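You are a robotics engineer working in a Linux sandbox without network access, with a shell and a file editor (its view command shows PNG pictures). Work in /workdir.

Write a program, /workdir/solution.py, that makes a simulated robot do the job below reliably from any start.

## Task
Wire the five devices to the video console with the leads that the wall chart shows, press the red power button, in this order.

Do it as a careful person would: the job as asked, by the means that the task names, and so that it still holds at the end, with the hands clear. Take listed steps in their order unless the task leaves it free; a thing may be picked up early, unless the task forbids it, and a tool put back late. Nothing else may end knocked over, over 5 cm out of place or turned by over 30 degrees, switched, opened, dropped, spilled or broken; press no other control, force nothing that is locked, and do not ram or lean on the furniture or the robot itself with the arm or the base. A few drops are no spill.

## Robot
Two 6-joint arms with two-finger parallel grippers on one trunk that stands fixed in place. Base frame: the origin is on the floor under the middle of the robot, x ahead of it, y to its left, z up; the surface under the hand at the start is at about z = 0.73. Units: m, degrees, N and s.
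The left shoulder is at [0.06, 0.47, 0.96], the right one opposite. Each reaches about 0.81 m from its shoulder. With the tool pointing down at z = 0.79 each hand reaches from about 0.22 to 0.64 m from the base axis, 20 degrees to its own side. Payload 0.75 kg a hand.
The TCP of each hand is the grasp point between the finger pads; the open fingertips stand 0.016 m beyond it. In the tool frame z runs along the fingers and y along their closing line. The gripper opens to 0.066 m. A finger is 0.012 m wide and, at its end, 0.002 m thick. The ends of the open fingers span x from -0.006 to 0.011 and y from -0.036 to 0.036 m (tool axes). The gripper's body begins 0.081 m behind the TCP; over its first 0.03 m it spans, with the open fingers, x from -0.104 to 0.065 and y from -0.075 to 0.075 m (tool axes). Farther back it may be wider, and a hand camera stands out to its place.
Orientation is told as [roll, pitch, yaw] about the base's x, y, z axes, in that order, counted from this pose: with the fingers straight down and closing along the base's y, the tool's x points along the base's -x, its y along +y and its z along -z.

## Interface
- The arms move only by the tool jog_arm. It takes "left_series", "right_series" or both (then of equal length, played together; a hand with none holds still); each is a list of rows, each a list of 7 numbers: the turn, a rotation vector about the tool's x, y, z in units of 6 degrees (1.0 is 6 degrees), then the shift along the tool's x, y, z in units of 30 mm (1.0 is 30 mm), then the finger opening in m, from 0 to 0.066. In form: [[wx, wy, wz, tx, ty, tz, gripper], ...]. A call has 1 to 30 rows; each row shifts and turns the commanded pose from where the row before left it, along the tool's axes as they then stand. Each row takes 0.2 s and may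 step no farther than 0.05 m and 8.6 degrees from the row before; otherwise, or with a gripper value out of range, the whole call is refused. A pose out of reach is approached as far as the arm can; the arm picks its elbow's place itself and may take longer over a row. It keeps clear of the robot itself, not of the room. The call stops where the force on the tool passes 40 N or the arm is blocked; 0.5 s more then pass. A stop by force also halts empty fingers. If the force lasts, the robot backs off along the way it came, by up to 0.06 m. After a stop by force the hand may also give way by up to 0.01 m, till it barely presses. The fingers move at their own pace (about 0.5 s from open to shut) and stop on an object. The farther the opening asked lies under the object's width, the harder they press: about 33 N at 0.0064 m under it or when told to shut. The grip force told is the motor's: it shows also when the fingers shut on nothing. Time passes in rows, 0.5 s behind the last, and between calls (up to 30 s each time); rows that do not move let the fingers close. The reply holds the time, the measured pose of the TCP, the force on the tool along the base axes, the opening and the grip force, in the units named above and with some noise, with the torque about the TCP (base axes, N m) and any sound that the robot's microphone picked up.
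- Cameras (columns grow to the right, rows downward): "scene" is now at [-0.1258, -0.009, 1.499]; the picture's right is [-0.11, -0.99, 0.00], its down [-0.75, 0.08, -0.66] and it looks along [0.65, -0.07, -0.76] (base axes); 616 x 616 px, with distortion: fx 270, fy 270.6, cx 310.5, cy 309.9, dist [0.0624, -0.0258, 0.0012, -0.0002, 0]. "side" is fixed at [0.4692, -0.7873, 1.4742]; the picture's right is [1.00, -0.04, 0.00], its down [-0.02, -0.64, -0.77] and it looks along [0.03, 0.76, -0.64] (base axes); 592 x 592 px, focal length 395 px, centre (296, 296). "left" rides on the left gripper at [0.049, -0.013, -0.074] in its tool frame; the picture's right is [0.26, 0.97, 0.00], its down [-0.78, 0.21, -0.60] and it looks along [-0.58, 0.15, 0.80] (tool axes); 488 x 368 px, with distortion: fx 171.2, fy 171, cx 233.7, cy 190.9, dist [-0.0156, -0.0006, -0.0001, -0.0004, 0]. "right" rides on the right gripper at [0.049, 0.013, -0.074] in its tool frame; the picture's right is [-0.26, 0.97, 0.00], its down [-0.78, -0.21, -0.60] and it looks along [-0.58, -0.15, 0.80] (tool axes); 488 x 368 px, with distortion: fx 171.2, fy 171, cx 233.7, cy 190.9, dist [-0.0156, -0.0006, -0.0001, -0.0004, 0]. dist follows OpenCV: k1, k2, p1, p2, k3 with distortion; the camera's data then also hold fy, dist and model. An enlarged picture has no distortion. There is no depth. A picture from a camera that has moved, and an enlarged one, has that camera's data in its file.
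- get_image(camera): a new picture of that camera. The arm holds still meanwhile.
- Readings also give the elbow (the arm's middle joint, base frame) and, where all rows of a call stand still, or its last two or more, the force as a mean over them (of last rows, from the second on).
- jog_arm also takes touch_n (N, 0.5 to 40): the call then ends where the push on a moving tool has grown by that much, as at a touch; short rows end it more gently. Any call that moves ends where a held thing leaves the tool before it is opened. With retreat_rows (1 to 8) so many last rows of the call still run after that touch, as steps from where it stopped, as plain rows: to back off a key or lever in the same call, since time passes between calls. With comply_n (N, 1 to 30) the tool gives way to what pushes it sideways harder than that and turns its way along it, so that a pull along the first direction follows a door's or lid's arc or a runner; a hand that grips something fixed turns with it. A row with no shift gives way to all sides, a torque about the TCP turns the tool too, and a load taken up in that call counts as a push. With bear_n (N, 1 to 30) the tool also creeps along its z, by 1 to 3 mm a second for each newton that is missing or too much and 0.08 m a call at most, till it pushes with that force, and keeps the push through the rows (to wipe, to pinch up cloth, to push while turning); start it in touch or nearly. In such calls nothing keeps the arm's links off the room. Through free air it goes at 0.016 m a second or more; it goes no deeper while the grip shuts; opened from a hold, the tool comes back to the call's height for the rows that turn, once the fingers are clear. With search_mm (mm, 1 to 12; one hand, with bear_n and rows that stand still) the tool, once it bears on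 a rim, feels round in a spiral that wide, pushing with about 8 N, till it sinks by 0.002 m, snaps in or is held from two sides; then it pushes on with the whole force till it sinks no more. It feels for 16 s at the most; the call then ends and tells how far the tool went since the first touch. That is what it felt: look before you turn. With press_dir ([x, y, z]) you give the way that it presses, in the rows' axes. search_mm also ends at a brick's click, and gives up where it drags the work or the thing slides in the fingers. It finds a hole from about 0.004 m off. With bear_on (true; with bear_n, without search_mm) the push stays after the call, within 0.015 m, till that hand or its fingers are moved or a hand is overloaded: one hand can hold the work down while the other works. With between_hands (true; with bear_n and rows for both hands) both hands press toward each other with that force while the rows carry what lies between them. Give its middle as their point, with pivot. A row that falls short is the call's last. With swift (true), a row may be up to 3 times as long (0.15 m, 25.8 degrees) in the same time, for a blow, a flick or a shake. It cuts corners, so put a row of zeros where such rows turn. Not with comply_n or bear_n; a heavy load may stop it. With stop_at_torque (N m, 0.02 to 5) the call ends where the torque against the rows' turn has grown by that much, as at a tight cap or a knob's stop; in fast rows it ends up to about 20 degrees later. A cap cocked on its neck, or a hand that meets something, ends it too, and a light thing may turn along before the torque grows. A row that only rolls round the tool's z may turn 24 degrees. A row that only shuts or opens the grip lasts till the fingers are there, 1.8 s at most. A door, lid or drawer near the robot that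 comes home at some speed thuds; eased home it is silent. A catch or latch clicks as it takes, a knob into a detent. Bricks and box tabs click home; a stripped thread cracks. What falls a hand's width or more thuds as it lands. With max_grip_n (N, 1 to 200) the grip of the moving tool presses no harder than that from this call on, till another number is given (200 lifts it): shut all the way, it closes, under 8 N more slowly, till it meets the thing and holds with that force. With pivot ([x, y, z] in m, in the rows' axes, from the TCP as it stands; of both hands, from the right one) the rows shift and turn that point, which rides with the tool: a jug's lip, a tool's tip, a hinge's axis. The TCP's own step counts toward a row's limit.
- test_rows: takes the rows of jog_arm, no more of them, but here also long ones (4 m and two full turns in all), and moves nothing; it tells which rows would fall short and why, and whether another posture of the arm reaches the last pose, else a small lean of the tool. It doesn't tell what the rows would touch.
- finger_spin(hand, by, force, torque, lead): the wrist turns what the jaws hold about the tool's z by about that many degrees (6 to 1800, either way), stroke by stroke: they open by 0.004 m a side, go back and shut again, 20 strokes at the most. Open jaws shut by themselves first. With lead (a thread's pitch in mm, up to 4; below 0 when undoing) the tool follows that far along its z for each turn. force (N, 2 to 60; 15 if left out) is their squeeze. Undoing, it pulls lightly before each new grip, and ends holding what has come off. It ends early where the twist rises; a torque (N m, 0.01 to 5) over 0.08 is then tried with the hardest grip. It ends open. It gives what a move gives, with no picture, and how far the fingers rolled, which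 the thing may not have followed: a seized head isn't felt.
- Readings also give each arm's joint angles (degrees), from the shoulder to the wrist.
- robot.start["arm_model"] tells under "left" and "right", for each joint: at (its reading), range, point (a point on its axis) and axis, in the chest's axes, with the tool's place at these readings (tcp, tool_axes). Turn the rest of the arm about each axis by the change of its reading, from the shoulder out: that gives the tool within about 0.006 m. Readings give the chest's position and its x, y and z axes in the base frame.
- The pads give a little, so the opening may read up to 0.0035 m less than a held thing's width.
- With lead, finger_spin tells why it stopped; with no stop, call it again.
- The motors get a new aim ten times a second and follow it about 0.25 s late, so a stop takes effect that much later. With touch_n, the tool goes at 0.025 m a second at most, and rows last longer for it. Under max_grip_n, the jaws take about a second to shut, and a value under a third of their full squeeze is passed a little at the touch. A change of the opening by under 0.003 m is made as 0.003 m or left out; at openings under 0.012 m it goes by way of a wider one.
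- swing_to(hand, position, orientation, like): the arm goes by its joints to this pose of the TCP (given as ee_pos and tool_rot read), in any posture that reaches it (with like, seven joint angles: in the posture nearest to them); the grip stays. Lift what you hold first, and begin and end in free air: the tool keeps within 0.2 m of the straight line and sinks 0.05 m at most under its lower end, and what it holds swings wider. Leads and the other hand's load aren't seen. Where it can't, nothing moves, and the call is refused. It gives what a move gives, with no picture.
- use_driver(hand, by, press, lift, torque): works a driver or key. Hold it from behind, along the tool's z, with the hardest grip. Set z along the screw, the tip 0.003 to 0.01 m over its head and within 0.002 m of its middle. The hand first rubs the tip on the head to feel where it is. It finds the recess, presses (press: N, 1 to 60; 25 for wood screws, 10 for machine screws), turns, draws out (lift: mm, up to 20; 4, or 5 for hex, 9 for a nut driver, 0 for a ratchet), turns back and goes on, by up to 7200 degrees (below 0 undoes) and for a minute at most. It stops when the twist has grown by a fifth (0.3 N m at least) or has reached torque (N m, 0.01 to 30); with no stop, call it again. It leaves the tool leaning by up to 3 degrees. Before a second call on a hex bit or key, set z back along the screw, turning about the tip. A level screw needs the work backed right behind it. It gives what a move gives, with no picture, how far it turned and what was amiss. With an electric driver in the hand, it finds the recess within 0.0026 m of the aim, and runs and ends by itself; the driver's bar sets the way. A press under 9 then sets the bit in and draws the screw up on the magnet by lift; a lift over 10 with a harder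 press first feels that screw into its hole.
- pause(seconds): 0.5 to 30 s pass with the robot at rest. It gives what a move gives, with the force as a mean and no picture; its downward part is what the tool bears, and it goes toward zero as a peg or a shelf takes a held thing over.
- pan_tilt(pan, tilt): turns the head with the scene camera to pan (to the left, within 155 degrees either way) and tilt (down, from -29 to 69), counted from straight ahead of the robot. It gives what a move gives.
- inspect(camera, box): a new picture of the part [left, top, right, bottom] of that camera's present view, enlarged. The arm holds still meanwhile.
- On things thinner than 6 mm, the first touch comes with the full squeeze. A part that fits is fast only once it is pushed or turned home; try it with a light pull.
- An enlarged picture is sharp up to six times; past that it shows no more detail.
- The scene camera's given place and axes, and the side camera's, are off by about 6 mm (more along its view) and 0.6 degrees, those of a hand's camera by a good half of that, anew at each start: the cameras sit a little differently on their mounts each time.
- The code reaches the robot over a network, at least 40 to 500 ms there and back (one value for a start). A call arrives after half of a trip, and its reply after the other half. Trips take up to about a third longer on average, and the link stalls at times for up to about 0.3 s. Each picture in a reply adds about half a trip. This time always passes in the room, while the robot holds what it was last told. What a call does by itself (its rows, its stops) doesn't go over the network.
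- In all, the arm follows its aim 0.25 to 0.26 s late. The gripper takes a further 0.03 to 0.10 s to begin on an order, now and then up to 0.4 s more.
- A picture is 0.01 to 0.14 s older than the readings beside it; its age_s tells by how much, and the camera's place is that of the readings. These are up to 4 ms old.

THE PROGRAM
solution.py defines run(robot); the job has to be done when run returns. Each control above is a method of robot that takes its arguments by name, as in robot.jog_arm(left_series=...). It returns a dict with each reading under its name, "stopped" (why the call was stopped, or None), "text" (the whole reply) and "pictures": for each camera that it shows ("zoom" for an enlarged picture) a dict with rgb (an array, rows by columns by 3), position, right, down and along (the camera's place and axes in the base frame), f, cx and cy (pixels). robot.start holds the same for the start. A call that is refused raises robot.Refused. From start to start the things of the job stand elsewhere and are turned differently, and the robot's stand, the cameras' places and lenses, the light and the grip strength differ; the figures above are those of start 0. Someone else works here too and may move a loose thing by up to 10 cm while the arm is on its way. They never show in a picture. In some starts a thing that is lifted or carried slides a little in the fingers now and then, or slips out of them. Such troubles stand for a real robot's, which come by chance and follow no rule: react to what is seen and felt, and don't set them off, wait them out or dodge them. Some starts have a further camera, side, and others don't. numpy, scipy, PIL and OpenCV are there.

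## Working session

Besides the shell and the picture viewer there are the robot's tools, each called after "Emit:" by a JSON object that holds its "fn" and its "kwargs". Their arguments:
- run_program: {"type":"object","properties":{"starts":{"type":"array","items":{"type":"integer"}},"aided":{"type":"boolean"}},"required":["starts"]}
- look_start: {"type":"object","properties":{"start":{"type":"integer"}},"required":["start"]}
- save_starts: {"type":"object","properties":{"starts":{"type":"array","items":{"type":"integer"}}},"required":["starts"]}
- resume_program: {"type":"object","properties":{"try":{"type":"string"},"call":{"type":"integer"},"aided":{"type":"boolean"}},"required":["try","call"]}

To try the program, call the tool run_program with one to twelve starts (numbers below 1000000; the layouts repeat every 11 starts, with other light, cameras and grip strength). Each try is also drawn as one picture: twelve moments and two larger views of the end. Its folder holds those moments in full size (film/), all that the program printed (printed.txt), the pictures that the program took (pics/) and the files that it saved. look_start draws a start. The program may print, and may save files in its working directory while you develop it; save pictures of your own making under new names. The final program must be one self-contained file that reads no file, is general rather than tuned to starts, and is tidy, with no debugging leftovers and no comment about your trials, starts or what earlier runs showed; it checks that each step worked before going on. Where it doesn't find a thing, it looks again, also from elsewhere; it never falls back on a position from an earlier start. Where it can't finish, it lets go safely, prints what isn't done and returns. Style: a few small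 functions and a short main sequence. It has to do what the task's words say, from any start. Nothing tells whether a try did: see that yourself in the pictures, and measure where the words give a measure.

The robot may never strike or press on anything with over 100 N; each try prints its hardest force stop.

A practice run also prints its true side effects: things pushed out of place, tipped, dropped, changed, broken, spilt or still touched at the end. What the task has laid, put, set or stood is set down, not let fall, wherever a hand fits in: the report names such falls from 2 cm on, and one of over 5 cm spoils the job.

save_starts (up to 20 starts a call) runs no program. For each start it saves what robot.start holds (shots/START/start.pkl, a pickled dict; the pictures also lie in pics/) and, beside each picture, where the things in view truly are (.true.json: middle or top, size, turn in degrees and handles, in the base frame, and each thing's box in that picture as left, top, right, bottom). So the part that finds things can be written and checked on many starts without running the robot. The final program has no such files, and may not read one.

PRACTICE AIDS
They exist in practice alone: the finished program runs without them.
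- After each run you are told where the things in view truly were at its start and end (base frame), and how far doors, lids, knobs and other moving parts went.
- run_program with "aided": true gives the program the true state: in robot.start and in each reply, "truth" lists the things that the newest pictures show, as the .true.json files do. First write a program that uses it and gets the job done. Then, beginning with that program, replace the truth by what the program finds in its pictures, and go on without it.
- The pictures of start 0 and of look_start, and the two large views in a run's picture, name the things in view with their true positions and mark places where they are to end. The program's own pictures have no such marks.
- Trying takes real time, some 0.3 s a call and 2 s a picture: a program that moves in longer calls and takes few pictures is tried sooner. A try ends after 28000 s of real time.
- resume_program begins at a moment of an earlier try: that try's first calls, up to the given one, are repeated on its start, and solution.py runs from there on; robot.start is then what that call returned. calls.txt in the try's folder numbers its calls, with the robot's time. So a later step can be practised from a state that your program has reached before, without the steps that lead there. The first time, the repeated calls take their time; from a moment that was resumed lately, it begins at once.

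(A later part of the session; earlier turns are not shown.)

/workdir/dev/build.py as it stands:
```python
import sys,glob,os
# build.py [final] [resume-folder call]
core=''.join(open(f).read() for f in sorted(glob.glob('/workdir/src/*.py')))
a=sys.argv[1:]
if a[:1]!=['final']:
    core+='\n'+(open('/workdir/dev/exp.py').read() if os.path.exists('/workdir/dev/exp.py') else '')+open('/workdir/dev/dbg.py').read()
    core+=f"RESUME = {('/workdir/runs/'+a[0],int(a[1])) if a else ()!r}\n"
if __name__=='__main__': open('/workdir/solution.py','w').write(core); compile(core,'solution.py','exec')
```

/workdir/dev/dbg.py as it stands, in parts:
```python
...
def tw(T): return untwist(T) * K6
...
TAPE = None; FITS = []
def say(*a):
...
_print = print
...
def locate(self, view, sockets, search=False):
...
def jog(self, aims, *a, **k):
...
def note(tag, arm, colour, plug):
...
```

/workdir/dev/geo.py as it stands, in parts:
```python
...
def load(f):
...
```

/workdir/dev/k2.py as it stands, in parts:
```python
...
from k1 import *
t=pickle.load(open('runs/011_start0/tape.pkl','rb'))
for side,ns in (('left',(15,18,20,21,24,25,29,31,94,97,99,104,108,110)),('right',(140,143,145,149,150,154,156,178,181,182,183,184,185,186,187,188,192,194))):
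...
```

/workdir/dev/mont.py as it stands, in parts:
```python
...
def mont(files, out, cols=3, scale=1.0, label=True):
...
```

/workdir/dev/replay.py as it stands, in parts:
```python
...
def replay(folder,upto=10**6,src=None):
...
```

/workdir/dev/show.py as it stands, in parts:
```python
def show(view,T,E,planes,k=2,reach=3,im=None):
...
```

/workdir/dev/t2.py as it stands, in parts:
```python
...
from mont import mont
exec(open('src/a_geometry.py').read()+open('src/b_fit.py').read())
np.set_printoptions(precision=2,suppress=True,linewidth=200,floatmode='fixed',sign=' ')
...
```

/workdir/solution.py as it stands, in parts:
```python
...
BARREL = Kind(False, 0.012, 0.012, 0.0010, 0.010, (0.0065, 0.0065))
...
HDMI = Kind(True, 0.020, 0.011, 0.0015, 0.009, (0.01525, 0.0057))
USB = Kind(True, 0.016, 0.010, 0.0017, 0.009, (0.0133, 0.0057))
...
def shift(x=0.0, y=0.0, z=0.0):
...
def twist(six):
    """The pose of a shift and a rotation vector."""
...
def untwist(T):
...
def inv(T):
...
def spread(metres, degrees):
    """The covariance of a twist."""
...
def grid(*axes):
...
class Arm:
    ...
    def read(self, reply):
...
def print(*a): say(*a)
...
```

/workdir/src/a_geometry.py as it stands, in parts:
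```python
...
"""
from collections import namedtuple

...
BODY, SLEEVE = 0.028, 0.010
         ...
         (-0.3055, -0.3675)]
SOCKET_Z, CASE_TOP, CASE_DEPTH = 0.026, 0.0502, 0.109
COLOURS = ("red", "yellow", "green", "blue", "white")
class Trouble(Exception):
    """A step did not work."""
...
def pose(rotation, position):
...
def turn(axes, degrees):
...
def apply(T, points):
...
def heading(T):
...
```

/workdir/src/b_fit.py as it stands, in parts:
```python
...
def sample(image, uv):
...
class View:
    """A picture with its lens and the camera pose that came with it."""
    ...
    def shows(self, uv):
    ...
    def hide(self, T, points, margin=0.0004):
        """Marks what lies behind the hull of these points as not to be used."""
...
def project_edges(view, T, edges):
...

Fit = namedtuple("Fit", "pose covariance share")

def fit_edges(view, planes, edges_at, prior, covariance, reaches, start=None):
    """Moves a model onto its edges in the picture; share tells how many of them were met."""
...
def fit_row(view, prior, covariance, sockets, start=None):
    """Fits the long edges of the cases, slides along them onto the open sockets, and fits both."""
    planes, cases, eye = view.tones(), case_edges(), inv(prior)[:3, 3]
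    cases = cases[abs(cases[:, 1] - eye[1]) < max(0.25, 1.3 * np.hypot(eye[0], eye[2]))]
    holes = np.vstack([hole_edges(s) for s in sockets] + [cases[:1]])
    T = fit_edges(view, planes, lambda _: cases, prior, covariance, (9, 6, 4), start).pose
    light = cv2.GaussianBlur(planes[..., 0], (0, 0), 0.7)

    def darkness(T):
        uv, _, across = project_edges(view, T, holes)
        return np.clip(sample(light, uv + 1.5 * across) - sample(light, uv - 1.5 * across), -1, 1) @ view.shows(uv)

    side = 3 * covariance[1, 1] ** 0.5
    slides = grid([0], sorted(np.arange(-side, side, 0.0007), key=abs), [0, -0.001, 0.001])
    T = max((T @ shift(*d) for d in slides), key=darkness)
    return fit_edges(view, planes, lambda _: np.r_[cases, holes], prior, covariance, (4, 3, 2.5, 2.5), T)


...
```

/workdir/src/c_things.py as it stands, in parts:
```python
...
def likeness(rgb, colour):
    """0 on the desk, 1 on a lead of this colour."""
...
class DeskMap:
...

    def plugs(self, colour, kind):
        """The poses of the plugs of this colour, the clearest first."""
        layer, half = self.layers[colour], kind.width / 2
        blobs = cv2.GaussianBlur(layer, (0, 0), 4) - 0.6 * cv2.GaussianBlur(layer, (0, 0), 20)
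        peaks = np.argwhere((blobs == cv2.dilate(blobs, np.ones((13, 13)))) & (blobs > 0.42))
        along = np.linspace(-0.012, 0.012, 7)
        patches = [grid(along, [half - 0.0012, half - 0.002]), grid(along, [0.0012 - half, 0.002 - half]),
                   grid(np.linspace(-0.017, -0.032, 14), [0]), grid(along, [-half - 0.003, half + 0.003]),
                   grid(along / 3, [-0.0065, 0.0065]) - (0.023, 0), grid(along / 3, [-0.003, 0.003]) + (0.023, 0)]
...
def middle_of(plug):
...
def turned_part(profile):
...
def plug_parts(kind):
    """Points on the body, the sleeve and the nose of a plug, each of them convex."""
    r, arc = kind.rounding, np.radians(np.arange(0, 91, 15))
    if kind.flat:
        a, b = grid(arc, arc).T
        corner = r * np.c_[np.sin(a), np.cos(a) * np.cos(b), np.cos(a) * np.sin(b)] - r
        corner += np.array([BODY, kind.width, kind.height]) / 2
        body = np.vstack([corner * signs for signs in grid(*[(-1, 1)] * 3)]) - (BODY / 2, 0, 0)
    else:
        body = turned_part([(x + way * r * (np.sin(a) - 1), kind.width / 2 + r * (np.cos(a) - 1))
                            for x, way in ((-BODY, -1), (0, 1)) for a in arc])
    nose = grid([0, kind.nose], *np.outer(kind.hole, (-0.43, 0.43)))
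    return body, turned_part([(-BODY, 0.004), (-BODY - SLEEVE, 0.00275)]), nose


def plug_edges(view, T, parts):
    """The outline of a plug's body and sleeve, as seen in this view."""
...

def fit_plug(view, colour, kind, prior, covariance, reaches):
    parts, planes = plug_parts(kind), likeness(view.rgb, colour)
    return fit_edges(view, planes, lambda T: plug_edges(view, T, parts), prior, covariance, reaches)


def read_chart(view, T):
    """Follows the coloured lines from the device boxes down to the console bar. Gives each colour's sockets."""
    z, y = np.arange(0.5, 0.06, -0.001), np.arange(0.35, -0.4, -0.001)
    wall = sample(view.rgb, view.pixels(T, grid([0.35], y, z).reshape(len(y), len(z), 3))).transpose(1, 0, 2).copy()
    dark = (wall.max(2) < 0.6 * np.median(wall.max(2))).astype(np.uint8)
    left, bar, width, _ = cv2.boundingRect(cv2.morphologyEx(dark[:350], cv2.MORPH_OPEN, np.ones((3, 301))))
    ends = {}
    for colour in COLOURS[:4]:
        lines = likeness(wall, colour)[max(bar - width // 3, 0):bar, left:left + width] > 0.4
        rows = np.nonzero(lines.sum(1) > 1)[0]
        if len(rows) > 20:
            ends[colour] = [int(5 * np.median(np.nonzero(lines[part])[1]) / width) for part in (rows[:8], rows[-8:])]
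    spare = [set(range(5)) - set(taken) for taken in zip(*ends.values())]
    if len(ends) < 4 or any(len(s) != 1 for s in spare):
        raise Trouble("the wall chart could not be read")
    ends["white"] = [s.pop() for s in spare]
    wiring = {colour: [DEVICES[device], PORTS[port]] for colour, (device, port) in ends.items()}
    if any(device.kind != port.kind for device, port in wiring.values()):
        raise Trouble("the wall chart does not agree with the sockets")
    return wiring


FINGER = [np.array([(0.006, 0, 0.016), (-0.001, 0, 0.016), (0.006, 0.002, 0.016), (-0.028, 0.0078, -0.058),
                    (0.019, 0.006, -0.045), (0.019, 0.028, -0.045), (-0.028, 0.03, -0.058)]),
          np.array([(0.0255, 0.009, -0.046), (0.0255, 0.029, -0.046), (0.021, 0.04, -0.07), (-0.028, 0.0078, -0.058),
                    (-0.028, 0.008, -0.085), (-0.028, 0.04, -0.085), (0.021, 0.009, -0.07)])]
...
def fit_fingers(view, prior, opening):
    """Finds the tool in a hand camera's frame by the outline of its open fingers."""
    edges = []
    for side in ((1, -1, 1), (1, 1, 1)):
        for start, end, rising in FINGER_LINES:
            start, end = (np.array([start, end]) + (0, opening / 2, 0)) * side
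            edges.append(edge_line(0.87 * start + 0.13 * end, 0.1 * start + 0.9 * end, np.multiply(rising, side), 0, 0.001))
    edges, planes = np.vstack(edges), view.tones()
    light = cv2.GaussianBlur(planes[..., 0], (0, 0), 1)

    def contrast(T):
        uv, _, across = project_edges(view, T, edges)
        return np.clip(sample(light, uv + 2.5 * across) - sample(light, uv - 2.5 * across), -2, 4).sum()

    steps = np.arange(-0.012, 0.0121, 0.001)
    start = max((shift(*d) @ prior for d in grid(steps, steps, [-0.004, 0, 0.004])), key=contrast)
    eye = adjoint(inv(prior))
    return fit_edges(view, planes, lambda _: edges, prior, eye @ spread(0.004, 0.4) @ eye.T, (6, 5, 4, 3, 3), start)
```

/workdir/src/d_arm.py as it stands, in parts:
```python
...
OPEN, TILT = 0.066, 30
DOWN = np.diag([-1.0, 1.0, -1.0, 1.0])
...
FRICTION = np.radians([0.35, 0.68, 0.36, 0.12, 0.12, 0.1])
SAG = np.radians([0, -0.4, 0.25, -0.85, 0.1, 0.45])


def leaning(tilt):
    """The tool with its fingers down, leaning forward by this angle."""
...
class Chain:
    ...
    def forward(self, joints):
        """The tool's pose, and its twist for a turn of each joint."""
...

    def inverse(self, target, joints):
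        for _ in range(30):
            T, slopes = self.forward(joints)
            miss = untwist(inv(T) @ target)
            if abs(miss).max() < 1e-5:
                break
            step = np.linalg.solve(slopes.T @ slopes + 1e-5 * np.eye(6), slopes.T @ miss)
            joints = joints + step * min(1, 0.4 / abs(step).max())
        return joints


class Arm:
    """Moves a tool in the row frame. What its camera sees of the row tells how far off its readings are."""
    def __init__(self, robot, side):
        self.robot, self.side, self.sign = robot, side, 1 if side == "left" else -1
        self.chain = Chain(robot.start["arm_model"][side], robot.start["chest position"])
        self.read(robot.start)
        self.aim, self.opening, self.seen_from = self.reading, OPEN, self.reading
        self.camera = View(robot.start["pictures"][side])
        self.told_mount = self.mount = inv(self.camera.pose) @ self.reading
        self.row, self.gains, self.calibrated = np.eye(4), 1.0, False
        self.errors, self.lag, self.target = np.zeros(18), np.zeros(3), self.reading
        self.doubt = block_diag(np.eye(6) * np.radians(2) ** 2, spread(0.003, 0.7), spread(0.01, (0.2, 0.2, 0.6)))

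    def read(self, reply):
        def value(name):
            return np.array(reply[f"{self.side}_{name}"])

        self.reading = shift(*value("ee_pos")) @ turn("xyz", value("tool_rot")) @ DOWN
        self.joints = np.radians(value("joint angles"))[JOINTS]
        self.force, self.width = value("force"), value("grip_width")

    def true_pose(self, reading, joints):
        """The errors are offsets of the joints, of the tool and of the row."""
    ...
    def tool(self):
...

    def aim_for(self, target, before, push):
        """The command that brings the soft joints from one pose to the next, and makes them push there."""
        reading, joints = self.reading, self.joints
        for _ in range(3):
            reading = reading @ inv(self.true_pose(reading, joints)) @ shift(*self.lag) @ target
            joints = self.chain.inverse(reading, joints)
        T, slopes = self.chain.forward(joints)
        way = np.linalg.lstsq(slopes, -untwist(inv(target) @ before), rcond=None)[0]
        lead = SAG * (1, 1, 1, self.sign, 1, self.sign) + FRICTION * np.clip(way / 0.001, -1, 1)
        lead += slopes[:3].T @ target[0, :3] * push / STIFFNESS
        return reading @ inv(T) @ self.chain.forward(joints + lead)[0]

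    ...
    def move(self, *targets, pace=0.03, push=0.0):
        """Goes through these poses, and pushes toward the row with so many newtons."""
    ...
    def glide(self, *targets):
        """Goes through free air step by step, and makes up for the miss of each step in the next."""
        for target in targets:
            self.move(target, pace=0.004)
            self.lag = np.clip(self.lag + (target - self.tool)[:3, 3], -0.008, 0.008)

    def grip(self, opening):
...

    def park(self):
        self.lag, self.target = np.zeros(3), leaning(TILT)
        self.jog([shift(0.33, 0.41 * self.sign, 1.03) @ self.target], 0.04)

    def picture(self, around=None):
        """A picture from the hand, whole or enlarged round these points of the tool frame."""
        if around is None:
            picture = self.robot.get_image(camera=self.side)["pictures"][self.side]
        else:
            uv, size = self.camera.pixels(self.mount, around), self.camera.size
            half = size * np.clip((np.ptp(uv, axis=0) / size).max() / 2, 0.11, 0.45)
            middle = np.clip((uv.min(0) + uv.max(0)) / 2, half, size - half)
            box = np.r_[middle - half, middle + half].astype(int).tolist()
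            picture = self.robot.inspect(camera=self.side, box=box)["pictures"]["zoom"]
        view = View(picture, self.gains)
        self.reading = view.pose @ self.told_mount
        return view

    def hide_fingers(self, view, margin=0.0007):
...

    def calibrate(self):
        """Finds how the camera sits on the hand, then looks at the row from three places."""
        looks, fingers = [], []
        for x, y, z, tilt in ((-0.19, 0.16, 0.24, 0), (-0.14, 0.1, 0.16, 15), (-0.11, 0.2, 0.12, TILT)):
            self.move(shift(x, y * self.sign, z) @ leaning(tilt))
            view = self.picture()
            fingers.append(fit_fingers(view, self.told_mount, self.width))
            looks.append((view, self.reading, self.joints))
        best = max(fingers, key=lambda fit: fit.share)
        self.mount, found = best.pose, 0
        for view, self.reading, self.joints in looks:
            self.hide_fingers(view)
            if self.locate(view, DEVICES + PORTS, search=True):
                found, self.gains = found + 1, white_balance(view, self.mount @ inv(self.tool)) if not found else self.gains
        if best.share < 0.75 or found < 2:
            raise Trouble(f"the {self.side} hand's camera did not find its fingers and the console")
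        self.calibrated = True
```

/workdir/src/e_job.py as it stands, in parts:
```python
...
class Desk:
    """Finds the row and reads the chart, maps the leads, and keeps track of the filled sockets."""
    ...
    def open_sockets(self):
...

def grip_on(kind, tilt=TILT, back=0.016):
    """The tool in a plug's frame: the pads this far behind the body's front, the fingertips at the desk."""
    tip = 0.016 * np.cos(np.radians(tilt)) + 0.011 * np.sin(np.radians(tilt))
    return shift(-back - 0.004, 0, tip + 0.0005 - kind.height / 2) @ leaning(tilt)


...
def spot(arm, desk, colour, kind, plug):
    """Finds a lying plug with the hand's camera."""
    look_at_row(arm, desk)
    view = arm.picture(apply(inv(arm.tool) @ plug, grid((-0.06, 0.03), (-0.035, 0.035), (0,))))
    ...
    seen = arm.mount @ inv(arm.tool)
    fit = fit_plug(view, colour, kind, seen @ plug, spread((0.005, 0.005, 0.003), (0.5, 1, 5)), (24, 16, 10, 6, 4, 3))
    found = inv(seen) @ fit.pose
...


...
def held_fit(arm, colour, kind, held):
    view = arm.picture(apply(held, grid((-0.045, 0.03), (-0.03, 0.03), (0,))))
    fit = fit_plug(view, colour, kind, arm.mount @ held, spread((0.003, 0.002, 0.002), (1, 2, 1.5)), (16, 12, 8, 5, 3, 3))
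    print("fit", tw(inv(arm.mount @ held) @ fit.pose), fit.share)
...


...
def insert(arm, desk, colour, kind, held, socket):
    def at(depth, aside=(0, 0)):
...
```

```bash
cd /workdir && python3 - <<'E'
s=open('src/b_fit.py').read()
s=s.replace('''Fit = namedtuple(''','''def contrast(view, T, edges, plane, width):
    """How well these edges lie on rises of the plane."""
    uv, _, across = project_edges(view, T, edges)
    return np.clip(sample(plane, uv + width * across) - sample(plane, uv - width * across), -1, 1) @ view.shows(uv)


Fit = namedtuple(''')
a=s.index('\n    def darkness'); b=s.index('    side = 3 * cov')
s=s[:a]+s[b:]
s=s.replace("key=darkness)","key=lambda T: contrast(view, T, holes, light, 1.5))")
open('src/b_fit.py','w').write(s)

s=open('src/c_things.py').read()
a=s.index('def fit_plug'); b=s.index('def read_chart')
s=s[:a]+'''def fit_plug(view, colour, kind, prior, covariance):
    """Seeks a plug's outline within three standard deviations of the prior, then fits it."""
    parts, plane = plug_parts(kind), likeness(view.rgb, colour)
    if colour == "white":
        plane = cv2.GaussianBlur(np.log(view.rgb + 12), (0, 0), 0.6) @ np.float32([-1.6, 0, 2.4])
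    T, rng = prior, np.random.default_rng(0)
    for scale, blur in ((1.2, 5), (0.4, 3), (0.15, 2)):
        edges, soft = plug_edges(view, T, parts), cv2.GaussianBlur(plane, (0, 0), blur)
        guesses = rng.multivariate_normal(np.zeros(6), covariance * scale ** 2, 500)
        T = max([T] + [T @ twist(d) for d in guesses], key=lambda T: contrast(view, T, edges, soft, blur))
    return fit_edges(view, plane, lambda T: plug_edges(view, T, parts), prior, covariance, (8, 6, 4, 3, 3), T)


'''+s[b:]
a=s.index('    light = cv2.GaussianBlur(planes[..., 0], (0, 0), 1)'); b=s.index('    eye = adjoint')
s=s[:a]+'''    light, steps = cv2.GaussianBlur(planes[..., 0], (0, 0), 1) / 3, np.arange(-0.012, 0.0121, 0.001)
    start = max((shift(*d) @ prior for d in grid(steps, steps, [-0.004, 0, 0.004])),
                key=lambda T: contrast(view, T, edges, light, 2.5))
'''+s[b:]
open('src/c_things.py','w').write(s)
s=open('src/e_job.py').read()
s=s.replace(", (24, 16, 10, 6, 4, 3))",")").replace(", (16, 12, 8, 5, 3, 3))",")").replace("spread((0.005, 0.005, 0.003), (0.5, 1, 5))","spread((0.004, 0.004, 0.002), (0.5, 1, 5))")
open('src/e_job.py','w').write(s)
E
cat > dev/v2.py <<'E'
import sys; sys.path.insert(0,'dev')
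from replay import *
import pickle,time
G=replay('011_start0',src='runs/011_start0/solution.py'); F=[f for f in G['FITS'] if f[5]=='fit_plug']
pickle.dump([(f[0],f[1].__dict__,f[6]) for f in F],open('tmp/plugviews.pkl','wb'))
E
python3 dev/v2.py; cat > dev/v3.py <<'E'
import sys; sys.path.insert(0,'dev'); sys.argv=['x','final']
import build,pickle,time; exec(build.core); exec(open('dev/show.py').read()); from mont import mont
np.set_printoptions(precision=2, suppress=True, linewidth=220, floatmode='fixed', sign=' ')
ims=[]
for n,d,prior in pickle.load(open('tmp/plugviews.pkl','rb')):
    if n not in (17,27,96,106,127,142,152,168,173,180,190): continue
    v=View.__new__(View); v.__dict__=d
    c,k=('red',HDMI) if n<90 else ('yellow',BARREL) if n<130 else ('white',USB) if n<175 else ('blue',HDMI)
    t=time.time(); f=fit_plug(v,c,k,prior,spread((0.004, 0.004, 0.002), (0.5, 1, 5)) if n in(17,96,142,180,127,173) else spread((0.003, 0.001, 0.002), (1, 3, 1.5)))
    print(n,c,untwist(inv(prior)@f.pose)*[1e3,1e3,1e3,57,57,57],round(f.share,2),round(time.time()-t,2))
    if c=='white': ims.append(show(v,f.pose,plug_edges(v,f.pose,plug_parts(k)),cv2.GaussianBlur(np.log(v.rgb + 12), (0, 0), 0.6) @ np.float32([-1.6, 0, 2.4])))
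mont(ims,'tmp/a.png',4,.5)
E
python3 dev/v3.py
```

```text
17 red [ 0.78 -0.98 -2.17  0.05 -0.04 -0.09] 1.0 0.41
27 red [ 0.59  0.05 -0.80 -0.13 -1.55 -1.24] 0.85 0.42
96 yellow [-1.30 -0.34 -0.95 -0.01 -0.25  0.43] 1.0 0.4
106 yellow [ 0.40  0.27 -0.18  0.01 -1.41  0.33] 0.84 0.49
127 yellow [ 0.43  0.01  0.18 -0.01 -0.15 -0.19] 1.0 0.47
142 white [-4.04  0.38 -0.23  0.01  0.09  1.65] 0.97 0.47
152 white [-4.16 -1.15 -2.13 -0.01  0.04  0.92] 0.57 0.43
168 white [-5.89 -0.62 -1.31  0.04  0.71  0.04] 0.5 0.51
173 white [-0.02  0.19 -0.01 -0.00 -0.00  0.13] 0.02 0.51
180 blue [-2.45  3.11 -2.19  0.01  0.05  8.31] 0.7 0.4
190 blue [ 0.37 -0.59 -0.31 -0.23 -2.04 -1.11] 0.91 0.51
```

View /workdir/tmp/a.png

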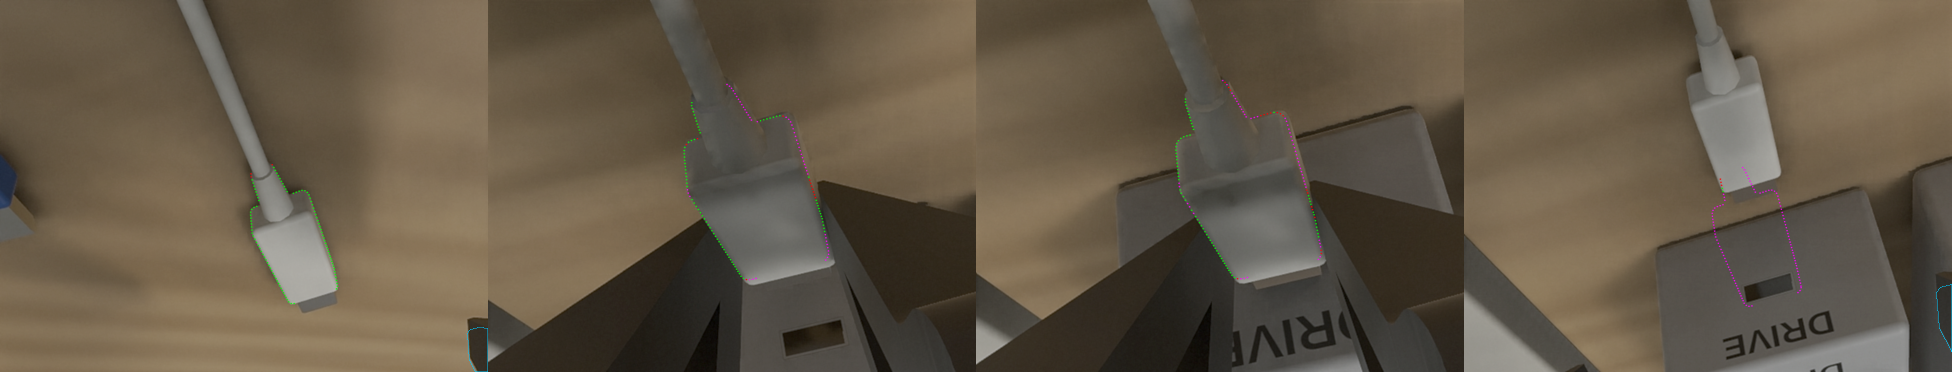

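```bash
cd /workdir && python3 - <<'E'
s=open('src/c_things.py').read()
s=s.replace('''    nose = grid([0, kind.nose], *np.outer(kind.hole, (-0.43, 0.43)))
    return body, turned_part([(-BODY, 0.004), (-BODY - SLEEVE, 0.00275)]), nose''','''    return body, turned_part([(-BODY, 0.004), (-BODY - SLEEVE, 0.00275)])''')
s=s.replace("Points on the body, the sleeve and the nose of a plug, each of them convex.","Points on the body and on the sleeve of a plug, each of them convex.")
s=s.replace("[-1.6, 0, 2.4]","[-2.6, 0, 4]")
open('src/c_things.py','w').write(s)
E
sed -i 's/-1.6, 0, 2.4/-2.6, 0, 4/; s/a.png.,4,.5/a.png'"'"',3,.65/; s/if c==.white.: ims/if n in (142,152,168): ims/' dev/v3.py; python3 dev/v3.py
```

```text
17 red [ 0.79 -0.98 -2.20  0.06 -0.00 -0.08] 1.0 0.49
27 red [ 0.59  0.05 -0.78 -0.13 -1.58 -1.24] 0.88 0.49
96 yellow [-1.33 -0.36 -0.75 -0.01 -0.38  0.43] 1.0 0.47
106 yellow [ 0.39  0.26 -0.15  0.01 -1.45  0.32] 0.87 0.48
127 yellow [ 0.43  0.00  0.23 -0.00 -0.19 -0.20] 1.0 0.44
142 white [-4.12  0.42 -0.01  0.01 -0.08  1.68] 0.97 0.43
152 white [-4.27 -1.01 -0.68  0.00 -3.25  1.22] 0.59 0.48
168 white [-5.29 -0.55 -0.50  0.06 -1.76  0.45] 0.58 0.46
173 white [-5.95  4.33 -1.78 -0.02 -0.06 -4.78] 0.19 0.46
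180 blue [-2.53  3.15 -2.05  0.04  0.02  8.33] 0.72 0.41
190 blue [ 0.37 -0.59 -0.30 -0.23 -2.09 -1.09] 0.92 0.48
```

View /workdir/tmp/a.png

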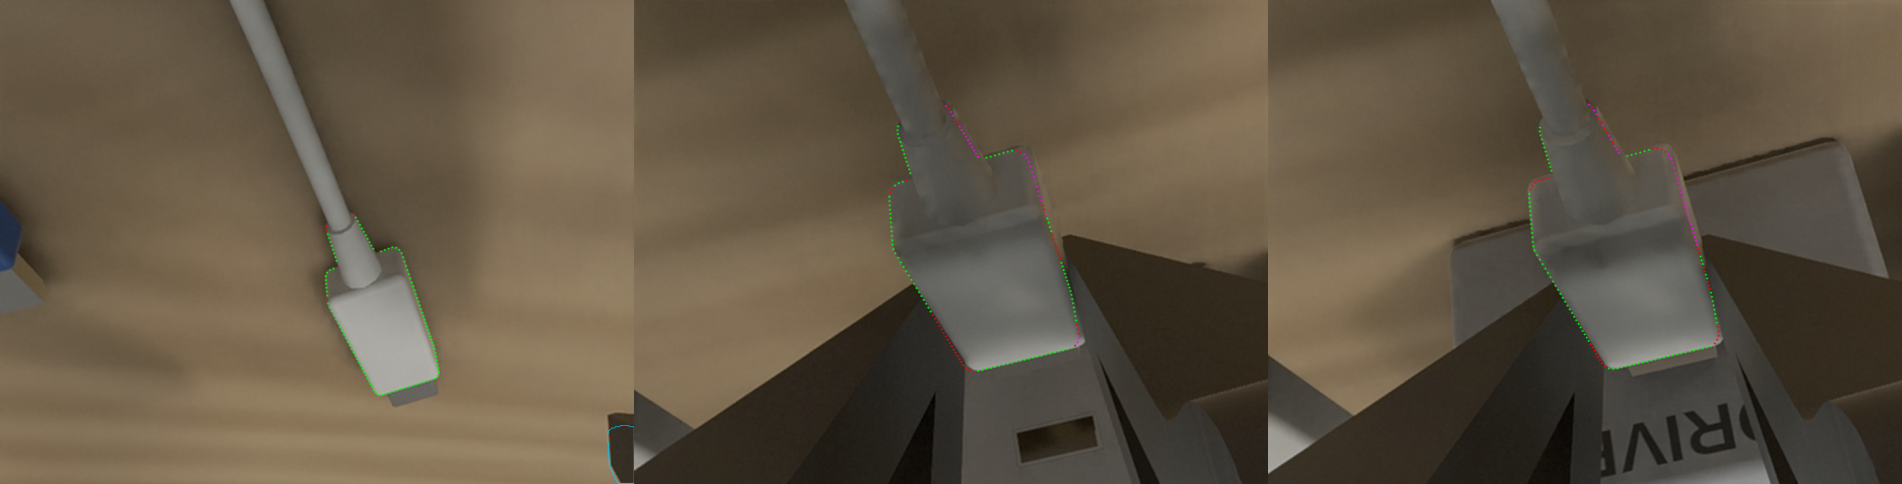

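```bash
cd /workdir && sed -i 's/SOCKET_Z, CASE_TOP, CASE_DEPTH = 0.026, 0.0502, 0.109/SOCKET_Z, CASE_TOP, CASE_DEPTH = 0.028, 0.0522, 0.109/' src/a_geometry.py && ls runs/011_start0/pics | grep -c png; python3 dev/mont.py tmp/a.png 3 1.0 runs/011_start0/pics/006_zoom.png $(ls runs/011_start0/pics/*_zoom.png | while read f; do python3 -c "
import sys;from PIL import Image
print('$f') if Image.open('$f').size[0]>600 else None"; done | tail -2)
```

```text
71
```

View /workdir/tmp/a.png

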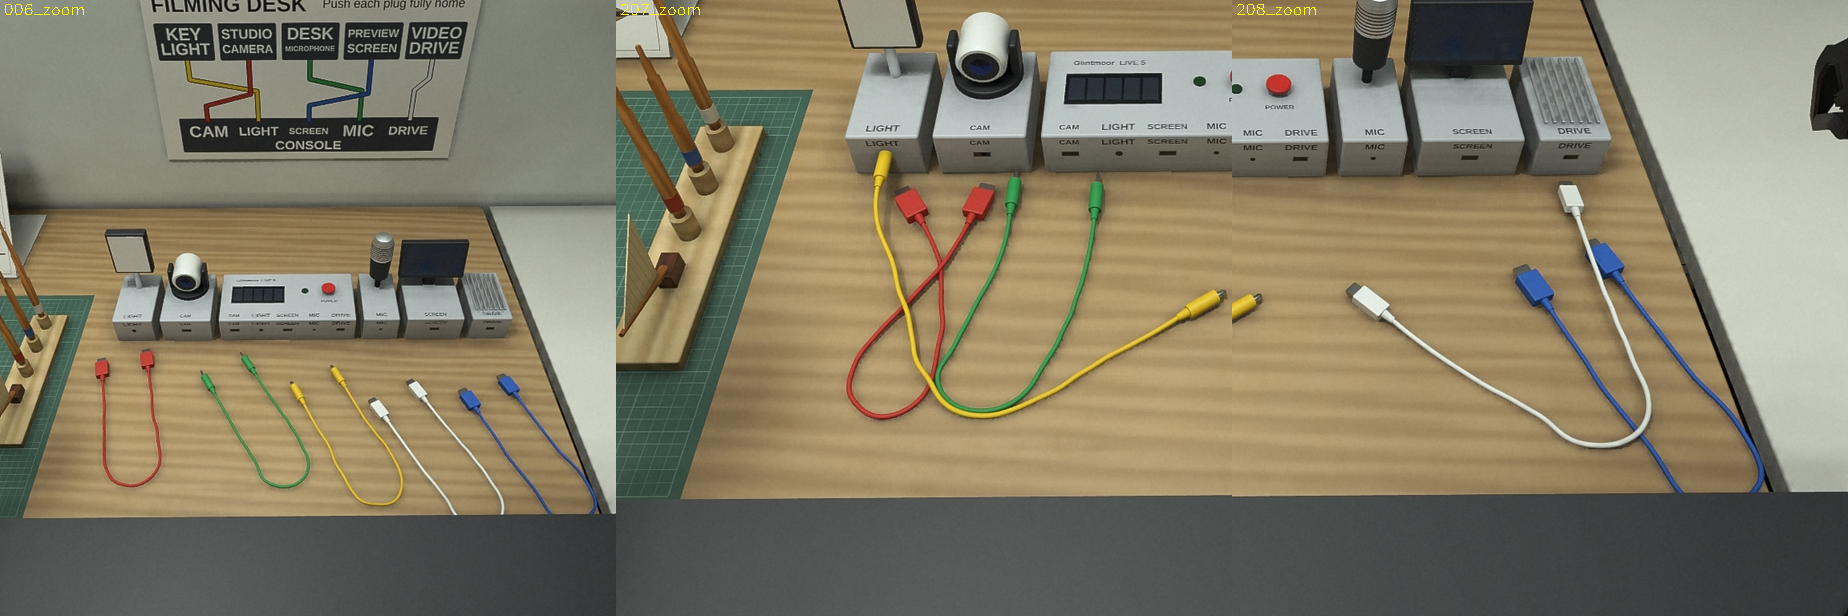

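```bash
cd /workdir && python3 - <<'E'
s=open('src/d_arm.py').read()
s=s.replace("lead = SAG * (1, 1, 1, self.sign, 1, self.sign) + FRICTION","lead = SAG + FRICTION")
s=s.replace('''        self.errors, self.lag, self.target = np.zeros(18), np.zeros(3), self.reading
''','''        self.errors, self.lag, self.target = np.zeros(18), np.zeros(6), self.reading
        self.home = shift(0.33, 0.41 * self.sign, 1.03) @ leaning(TILT)
        self.rest = self.chain.inverse(self.home, self.joints)
''')
s=s.replace('''        self.force, self.width = value("force"), value("grip_width")
''','''        self.force, self.width, self.heard = value("force"), value("grip_width"), str(reply.get("heard"))
''')
a=s.index('    def aim_for'); b=s.index('        T, slopes = self.chain.forward(joints)\n        way')
s=s[:a]+'''    def reaches(self, target):
        """Whether the arm gets there from its rest with the elbow bent and the wrist clear of its flip."""
        way, joints = untwist(inv(self.home) @ self.row @ target), self.rest
        for part in (0.3, 0.6, 0.8, 0.9, 1):
            joints = self.chain.inverse(self.home @ twist(way * part), joints, 6)
        miss = untwist(inv(self.chain.forward(joints)[0]) @ self.row @ target)
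        _, _, elbow, roll, bend, spin = np.degrees(joints - self.errors[:6])
        down, aside = bend * np.cos(np.radians(roll)), bend * np.sin(np.radians(roll))
        return abs(miss).max() < 0.001 and elbow > 32 and bend > 0 and abs(spin) < 160 and (
            down > 5 or aside < -7 and roll > -125)

    def aim_for(self, target, before, push):
        """The command that brings the soft joints from one pose to the next, and makes them push there."""
        reading, joints = self.reading, self.joints
        for _ in range(3):
            reading = reading @ inv(self.true_pose(reading, joints)) @ target @ twist(self.lag)
            joints = self.chain.inverse(reading, joints)
'''+s[b:]
s=s.replace('''    def inverse(self, target, joints):
        for _ in range(30):''','''    def inverse(self, target, joints, rounds=30):
        for _ in range(rounds):''')
s=s.replace('''            self.lag = np.clip(self.lag + (target - self.tool)[:3, 3], -0.008, 0.008)
''','''            miss = untwist(inv(self.tool) @ target)
            miss[3:] *= np.linalg.norm(miss[3:]) > np.radians(0.8)
            self.lag = np.clip(self.lag + 0.7 * miss, -MOST_LAG, MOST_LAG)
''')
s=s.replace('''SAG = np.radians([0, -0.4, 0.25, -0.85, 0.1, 0.45])
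''','''SAG = np.radians([0, -0.4, 0.25, -0.85, 0.1, 0.45])
MOST_LAG = np.array([0.01, 0.01, 0.01, 0.07, 0.07, 0.07])
''')
a=s.index('    def park'); b=s.index('    def picture')
s=s[:a]+'''    def park(self):
        """Goes out of the head camera's view, and back into the usual posture if it has left it."""
        self.lag, self.target = np.zeros(6), leaning(TILT)
        self.jog([self.home], 0.04)
        if abs(self.joints - self.rest).max() > np.radians(6):
            like = np.insert(np.degrees(self.rest), 2, 0).tolist()
            self.read(self.robot.swing_to(hand=self.side, position=self.home[:3, 3].tolist(),
                                          orientation=[0, -TILT, 0], like=like))
            self.aim = self.home

'''+s[b:]
s=s.replace("self.row, self.gains, self.calibrated = np.eye(4), 1.0, False","self.row, self.gains = np.eye(4), 1.0").replace("        self.calibrated = True\n","")
s=s.replace("def calibrate(self):","def calibrate(self, row):").replace("        looks, fingers = [], []\n","        self.row, looks, fingers = row, [], []\n")
open('src/d_arm.py','w').write(s)

s=open('src/c_things.py').read()
s=s.replace('''    def plugs(self, colour, kind):''','''    def clutter(self, T, points, but=None):
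        """How much of these points of the frame T is taken up by leads."""
        layers = [layer for colour, layer in self.layers.items() if colour != but]
        spots = apply(T, np.c_[points, np.zeros(len(points))])
        return np.clip(2.5 * np.max([self.at(layer, spots) for layer in layers], 0) - 0.75, 0, 1).mean()

    def plugs(self, colour, kind):''')
open('src/c_things.py','w').write(s)

s=open('src/e_job.py').read()
s=s[:s.index('def grip_on')]+'''def seat_of(socket):
    return shift(0, socket.y, SOCKET_Z)


def grip_on(kind, tilt=TILT, back=0.016):
    """The tool in a lying plug's frame: the pads this far behind the body's front, the fingertips on the desk."""
    tip = 0.0186 * np.cos(np.radians(tilt)) + 0.011 * np.sin(np.radians(tilt))
    return shift(-back - 0.004 * tilt / TILT, 0, tip - kind.height / 2) @ leaning(tilt)


def look_at_row(arm, desk, kind=None, held=None):
    """Corrects the arm's pose by a picture of the row, leaving out the fingers and the plugs."""
    view = arm.picture()
    arm.hide_fingers(view)
    plugs = [(socket.kind, inv(arm.tool) @ seat_of(socket)) for socket in desk.filled]
    for shape, place in plugs + [(kind, held)] * (kind is not None):
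        for part in plug_parts(shape):
            view.hide(arm.mount @ place, part)
    arm.locate(view, desk.open_sockets())
    return view


def look_at_plug(arm, colour, kind, plug, covariance, fingers=True):
    """Fits a plug, given in the tool's frame, in an enlarged picture."""
    view = arm.picture(apply(plug, grid((-0.05, 0.025), (-0.03, 0.03), (0,))))
    if fingers:
        arm.hide_fingers(view)
    fit = fit_plug(view, colour, kind, arm.mount @ plug, covariance)
    return inv(arm.mount) @ fit.pose, fit.share


def pick(arm, desk, colour, kind, plug, grip):
    """Takes a lying plug. Gives its pose in the tool's frame."""
    arm.opening = kind.width + 0.011
    arm.move(shift(z=0.12) @ plug @ grip, shift(z=0.04) @ plug @ grip)
    look_at_row(arm, desk)
    found, share = look_at_plug(arm, colour, kind, inv(arm.tool) @ plug, spread((0.004, 0.004, 0.001), (0.5, 1, 5)))
    if share < 0.5:
        raise Trouble(f"the {colour} plug is no longer where it lay")
    found = arm.tool @ found
    plug = shift(*found[:2, 3], kind.height / 2) @ turn("z", heading(found))
    arm.glide(*[shift(z=z) @ plug @ grip for z in (0.025, 0.017, 0.011)])
    arm.move(shift(z=-0.001) @ plug @ grip, pace=0.002)
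    arm.grip(0)
    if abs(arm.width + 0.0011 - kind.width) > 0.0018:
        raise Trouble(f"the {colour} plug was not gripped")
    x, _, z = (inv(arm.tool) @ plug)[:3, 3]
    return pose(grip[:3, :3].T, (x, 0, z))


def carry(arm, held, goal):
    """Takes a plug to above the goal, high enough for its cord to pass over the other leads."""
    start = arm.tool @ held
    height = np.clip(0.02 + 0.6 * np.linalg.norm((goal - start)[:2, 3]), 0.05, 0.13)
    stops = [(start, 0, 0.046), (start, -0.085, height), (goal, -0.085, height), (goal, -0.045, 0.046)]
    arm.move(*[shift(min(x - T[0, 3], 0), 0, z - T[2, 3]) @ T @ inv(held) for T, x, z in stops], pace=0.02)


def let_go(arm):
    arm.grip(min(arm.width + 0.01, OPEN))
    arm.move(arm.tool @ shift(z=-0.01), shift(-0.01, 0, 0.045) @ arm.tool, pace=0.01)


def put_down(arm, held, place):
    carry(arm, held, place)
    arm.glide(shift(z=0.02) @ place @ inv(held), shift(z=0.01) @ place @ inv(held))
    arm.move(place @ inv(held), pace=0.003)
    let_go(arm)


def push_home(arm, socket, held, aside):
    """Pushes ever harder along the socket till the plug snaps in. Stops early if it only bears on the case."""
    tip = held @ shift(socket.kind.nose)
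    goal = seat_of(socket) @ shift(0.003, *aside)
    for force in (0, 5, 10, 15, 20, 25, 30, 34):
        arm.move(goal @ inv(tip), pace=0.003, push=force)
        depth, y, z = (arm.tool @ tip)[:3, 3]
        trace('push', force, tw(inv(seat_of(socket)) @ arm.tool @ tip), arm.force)
        snapped = "snap" in arm.heard
        if snapped or depth > socket.kind.nose + 0.001 or force >= 15 and depth < 0.0035:
            break
        goal = shift(depth + 0.002, y, z) if depth > 0.003 else goal
    arm.move(shift(depth, y, z) @ inv(tip), pace=0.008)
    return snapped or depth > socket.kind.nose


def plug_in(arm, desk, colour, held, socket):
    kind = socket.kind

    def before(gap, aside=(0, 0)):
        return seat_of(socket) @ shift(-gap - kind.nose, *aside) @ inv(held)

    carry(arm, held, before(0.03) @ held)
    arm.move(before(0.03), pace=0.01)
    for aside in np.array([(0, 0), (0, 0), (0, 2), (0, -2), (2, 0), (-2, 0)]) / 1000:
        arm.glide(before(0.017, aside))
        look_at_row(arm, desk, kind, held)
        held, share = look_at_plug(arm, colour, kind, held, spread((0.002, 0.0007, 0.0012), (1, 3, 1.5)), False)
        if share < 0.45:
            raise Trouble(f"the {colour} plug has shifted in the fingers")
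        arm.glide(*[before(gap, aside) for gap in (0.011, 0.006, 0.002)])
        trace('near', tw(inv(seat_of(socket)) @ arm.tool @ held @ shift(kind.nose)))
        if push_home(arm, socket, held, aside):
            desk.filled[socket] = colour
            let_go(arm)
            return
        arm.move(before(0.03, aside), pace=0.006)
    raise Trouble(f"the {colour} plug did not go into the {socket.name} socket")


def withdraw(arm):
    """Sets down what the hand still holds, and parks it."""
    if arm.opening == 0 and arm.width > 0.003 and arm.tool[2, 3] > 0.026:
        clear = shift(min(-0.075 - arm.tool[0, 3], 0)) @ arm.tool
        arm.move(clear, shift(z=0.023 - clear[2, 3]) @ clear, pace=0.008)
    if arm.opening == 0:
        let_go(arm)
    arm.move(shift(min(-0.1 - arm.tool[0, 3], 0), 0, max(0.15 - arm.tool[2, 3], 0)) @ arm.tool)
    arm.park()


# ---------------------------------------------------------------- choosing the next plug

Errand = namedtuple("Errand", "colour plug socket other")
HAND = np.r_[grid((-0.104, 0.065), (-0.03, 0.03), (-0.081, -0.111)), grid((-0.035, 0.035), (-0.075, 0.075), (-0.081,))]


def has_room(desk, tool, width):
    """Whether the hand there is clear of the cases, of what stands on them and of the plugs in them."""
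    finger = np.vstack([part + (0, width / 2 + 0.006, 0) for part in FINGER])
    finger = np.r_[finger, 0.75 * finger[0] + 0.25 * finger]
    x, y, z = apply(tool, np.r_[finger, finger * (1, -1, 1), HAND]).T
    hits = x > np.select([z < 0.058, z < 0.125], [-0.003, 0.02], 0.042)
    for socket in desk.filled:
        hits |= (x > -0.042) & (abs(y - socket.y) < socket.kind.width / 2 + 0.002) & (z < 0.036)
    return not hits.any()


def errands(desk, lying):
    """Each lying plug with its socket and the place of its lead's other end. A loop is not crossed over."""
    for colour, ends in desk.wiring.items():
        sockets = sorted((s for s in ends if s not in desk.filled), key=lambda s: s.y)
        plugs = lying.plugs(colour, ends[0].kind)[:len(sockets)] if sockets else []
        if len(plugs) == 2:
            plugs.sort(key=lambda p, left=(plugs[0] + plugs[1])[:2, 1] + (0, 0.5): middle_of(p) @ left)
            yield from map(Errand, [colour] * 2, plugs, sockets, plugs[::-1])
        elif plugs:
            socket = min(sockets, key=lambda s: abs(s.y - plugs[0][1, 3]))
            other = next(s for s in ends if s != socket)
            yield Errand(colour, plugs[0], socket, seat_of(other) if other in desk.filled else plugs[0])


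def in_the_way(lying, errand, back):
    """How much cord lies on the plug or where the fingers come down."""
    half, along = errand.socket.kind.width / 2, np.arange(-0.008, 0.0061, 0.001) - back
    near, far = (grid(along, np.r_[half + aside, -half - aside]) for aside in np.arange(1, 9).reshape(2, 4) / 1000)
    on_top = grid(np.arange(-back, 0.001, 0.001), (-half / 2, 0, half / 2))
    return (lying.clutter(errand.plug, near, errand.colour) + lying.clutter(errand.plug, far)
            + lying.clutter(errand.plug, on_top, errand.colour))


def harm(errand, others):
    """How badly the cord will cover the plugs that still lie, and how far it will drag its other end."""
    x, y = np.linspace(-0.02, -0.17, 16), errand.socket.y
    cord = np.c_[x, y + 0.4 * (errand.other[1, 3] - y) * (x / 0.17) ** 2]
    gaps = [np.linalg.norm(cord - middle_of(e.plug), axis=1).min() for e in others if e is not errand]
    span = np.linalg.norm((seat_of(errand.socket) - errand.other)[:2, 3])
    return np.exp(-(np.array(gaps) / 0.028) ** 2).sum() + 2 * span + 10 * max(span - 0.27, 0)


def ways_to_take(arms, desk, errand, back):
    """The arms and grips that can take the plug, each with whether it can also plug it in."""
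    kind = errand.socket.kind
    for tilt in (TILT, 26, 17, 8, 0):
        grip = grip_on(kind, tilt, back)
        if has_room(desk, errand.plug @ grip, kind.width):
            for arm in sorted(arms, key=lambda arm: -arm.sign * errand.socket.y):
                if arm.reaches(errand.plug @ grip):
                    yield arm, grip, tilt >= 26 and arm.reaches(seat_of(errand.socket) @ grip)


def stopover(arms, lying, errand, arm, grip):
    """A free place where this arm can lay the plug, and from where an arm can plug it in."""
    kind, usual = errand.socket.kind, grip_on(errand.socket.kind)
    plugger = next(a for a in sorted(arms, key=lambda a: -a.sign * errand.socket.y) if a.reaches(seat_of(errand.socket) @ usual))
    room = grid(np.arange(-0.045, 0.015, 0.003), np.arange(-0.024, 0.025, 0.003))

    def cost(place):
        away = (place - errand.other)[:2, 3]
        return (30 * lying.clutter(place, room, errand.colour) + abs(heading(place) - 200 * away[1]) / 100
                + 20 * max(np.linalg.norm(away) - 0.25, 0) + 30 * max(0.06 - np.linalg.norm(away), 0)
                + 3 * abs(place[1, 3] - errand.socket.y) + 3 * abs(place[0, 3] + 0.08))

    places = [shift(x, y, kind.height / 2) @ turn("z", angle) for x, y, angle in
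              grid(np.arange(-0.16, -0.06, 0.015), np.arange(-0.3, 0.28, 0.012), (-24, -12, 0, 12, 24))]
    near = [p for p in places if all((a.row @ p)[1, 3] * a.sign > -0.1 for a in (arm, plugger))]
    for place in sorted(near, key=cost)[:150]:
        if arm.reaches(place @ grip) and plugger.reaches(place @ usual):
            return place
    raise Trouble(f"there is no free place for the {errand.colour} plug")


def choose(arms, desk, lying, failures):
    """The best errand with its arm and grip, and whether it goes straight to its socket."""
    every, plans = list(errands(desk, lying)), []
    for errand in every:
        back = min((0.016, 0.013, 0.019, 0.022), key=lambda b: in_the_way(lying, errand, b) + 5 * abs(b - 0.016))
        plans.append((20 * in_the_way(lying, errand, back) + harm(errand, every) + failures[errand.socket], errand, back))
    trace('plans', [(e.colour[0], int(e.plug[1, 3] * 1e3), round(float(c), 1), round(float(in_the_way(lying, e, b)), 2)) for c, e, b in plans])
    for _, errand, back in sorted(plans, key=lambda plan: plan[0]):
        ways = list(ways_to_take(arms, desk, errand, back))
        if ways:
            return errand, *max(ways, key=lambda way: way[2])
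    raise Trouble("no loose plug is within reach")


# ---------------------------------------------------------------- the job

def wire(arms, desk):
    failures = Counter()
    while desk.open_sockets():
        if sum(failures.values()) > 8:
            raise Trouble("too many tries went wrong")
        lying = desk.survey()
        errand, arm, grip, straight = choose(arms, desk, lying, failures)
        colour, plug, socket, _ = errand
        trace('=====', colour, socket.name, arm.side, tw(plug)[[0, 1, 5]], tw(grip @ DOWN)[[0, 4]], straight)
        try:
            place = None if straight else stopover(arms, lying, errand, arm, grip)
            held = pick(arm, desk, colour, socket.kind, plug, grip)
            if straight:
                plug_in(arm, desk, colour, held, socket)
            else:
                put_down(arm, held, place)
        except Trouble as trouble:
            print(f"{trouble}; trying again")
            failures[socket] += 1
        withdraw(arm)


def run(robot):
    arms = [Arm(robot, side) for side in ("left", "right")]
    for arm in arms:
        arm.park()
    desk = Desk(robot)
    for arm in arms:
        arm.calibrate(desk.row)
        arm.park()
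    wire(arms, desk)
    desk.survey()
'''
open('src/e_job.py','w').write(s)
s=open('src/a_geometry.py').read().replace("from collections import namedtuple","from collections import Counter, namedtuple"); open('src/a_geometry.py','w').write(s)
s=open('dev/dbg.py').read()
s+='''
trace = say
def print(*a): say('PRINT', *a); _print(*a)
_lap = look_at_plug
def look_at_plug(arm, colour, kind, plug, *a):
    found, share = _lap(arm, colour, kind, plug, *a)
    say('  plug', tw(inv(plug) @ found), round(float(share), 2), 'w', round(float(arm.width) * 1e3, 1)); note('', arm, colour, arm.tool @ found)
    return found, share
_grip = Arm.grip
def grip(self, opening):
    f, z = self.force, self.tool[2, 3]; _grip(self, opening)
    if opening == 0: say('  shut', round(float(self.width) * 1e3, 1), 'z', round(z * 1e3, 1), f, np.degrees(self.joints).round().astype(int))
Arm.grip = grip
_survey = Desk.survey
def survey(self):
    m = _survey(self); cv2.imwrite(f'map{len(TAPE.calls):03d}.jpg' if TAPE.robot else '/workdir/tmp/map.jpg', np.clip(m.rgb[::-1, ::-1, ::-1] * 1.2, 0, 255).astype(np.uint8)); return m
Desk.survey = survey
'''
open('dev/dbg.py','w').write(s)
s=open('dev/build.py').read()
s=s.replace("if a[:1]!=['final']:","if a[:1]==['final']: core=''.join(l for l in core.splitlines(True) if not l.lstrip().startswith('trace('))\nelse:")
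open('dev/build.py','w').write(s)
E
python3 dev/build.py; cat > dev/t5.py <<'E'
import sys; sys.path.insert(0,'dev'); sys.argv=['x','final']
import build,pickle,time; exec(build.core)
t=pickle.load(open('runs/011_start0/tape.pkl','rb'))
class R: start=t['start']
for side in ('left','right'):
    a=Arm(R,side); a.row=shift(.523,0,.73); print(np.degrees(a.rest).round()); t0=time.time()
    for h in (0,30,-30):
      for x in (0,-.06,-.12,-.18):
        print(h,x,''.join('#' if a.reaches(shift(x,y,.006)@turn('z',h)@grip_on(HDMI)) else '.' for y in np.arange(.4,-.41,-.02)))
    print((time.time()-t0)/492); break
E
python3 dev/t5.py
```

```text
[ 19. -34. 131. -12.  54.  24.]
0 0 .####################....................
0 -0.06 ..#####################..................
0 -0.12 ...######################................
0 -0.18 ....######################...............
30 0 ##################.......................
30 -0.06 ####################.....................
30 -0.12 #####################....................
30 -0.18 ######################...................
-30 0 ........################.................
-30 -0.06 .............#############...............
-30 -0.12 ............###############..............
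-30 -0.18 ...........#################.............
0.02422652738850291
```

```bash
cd /workdir && python3 - <<'E'
s=open('src/d_arm.py').read()
s=s.replace("elbow > 32","elbow > 26")
open('src/d_arm.py','w').write(s)
s=open('src/e_job.py').read()
s=s.replace('''def ways_to_take(''','''def nearest_first(arms, socket):
    return sorted(arms, key=lambda arm: -arm.sign * (arm.row @ seat_of(socket))[1, 3])


def ways_to_take(''')
s=s.replace("sorted(arms, key=lambda arm: -arm.sign * errand.socket.y)","nearest_first(arms, errand.socket)")
s=s.replace("next(a for a in sorted(arms, key=lambda a: -a.sign * errand.socket.y) if a.reaches(seat_of(errand.socket) @ usual))","nearest_first(arms, errand.socket)[0]")
open('src/e_job.py','w').write(s)
E
cat >> dev/t5.py <<'E'
for y in (.04,.02,.01,0,-.01,-.02,-.03):
    T=a.row@shift(0,y,.028)@grip_on(HDMI); print(y,a.reaches(inv(a.row)@T),np.degrees(a.chain.inverse(T,np.radians([50,50,60,-40,60,90]))).round())
E
python3 dev/t5.py | tail -7; python3 dev/build.py
```

```text
0.04 True [ 51.  56.  61. -31.  48.  69.]
0.02 True [ 53.  59.  53. -30.  52.  68.]
0.01 True [ 53.  62.  49. -29.  55.  67.]
0 True [ 54.  64.  43. -29.  57.  66.]
-0.01 True [ 54.  67.  37. -28.  60.  65.]
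-0.02 True [ 55.  71.  29. -27.  64.  64.]
-0.03 False [ 56.  79.  12. -26.  72.  60.]
```

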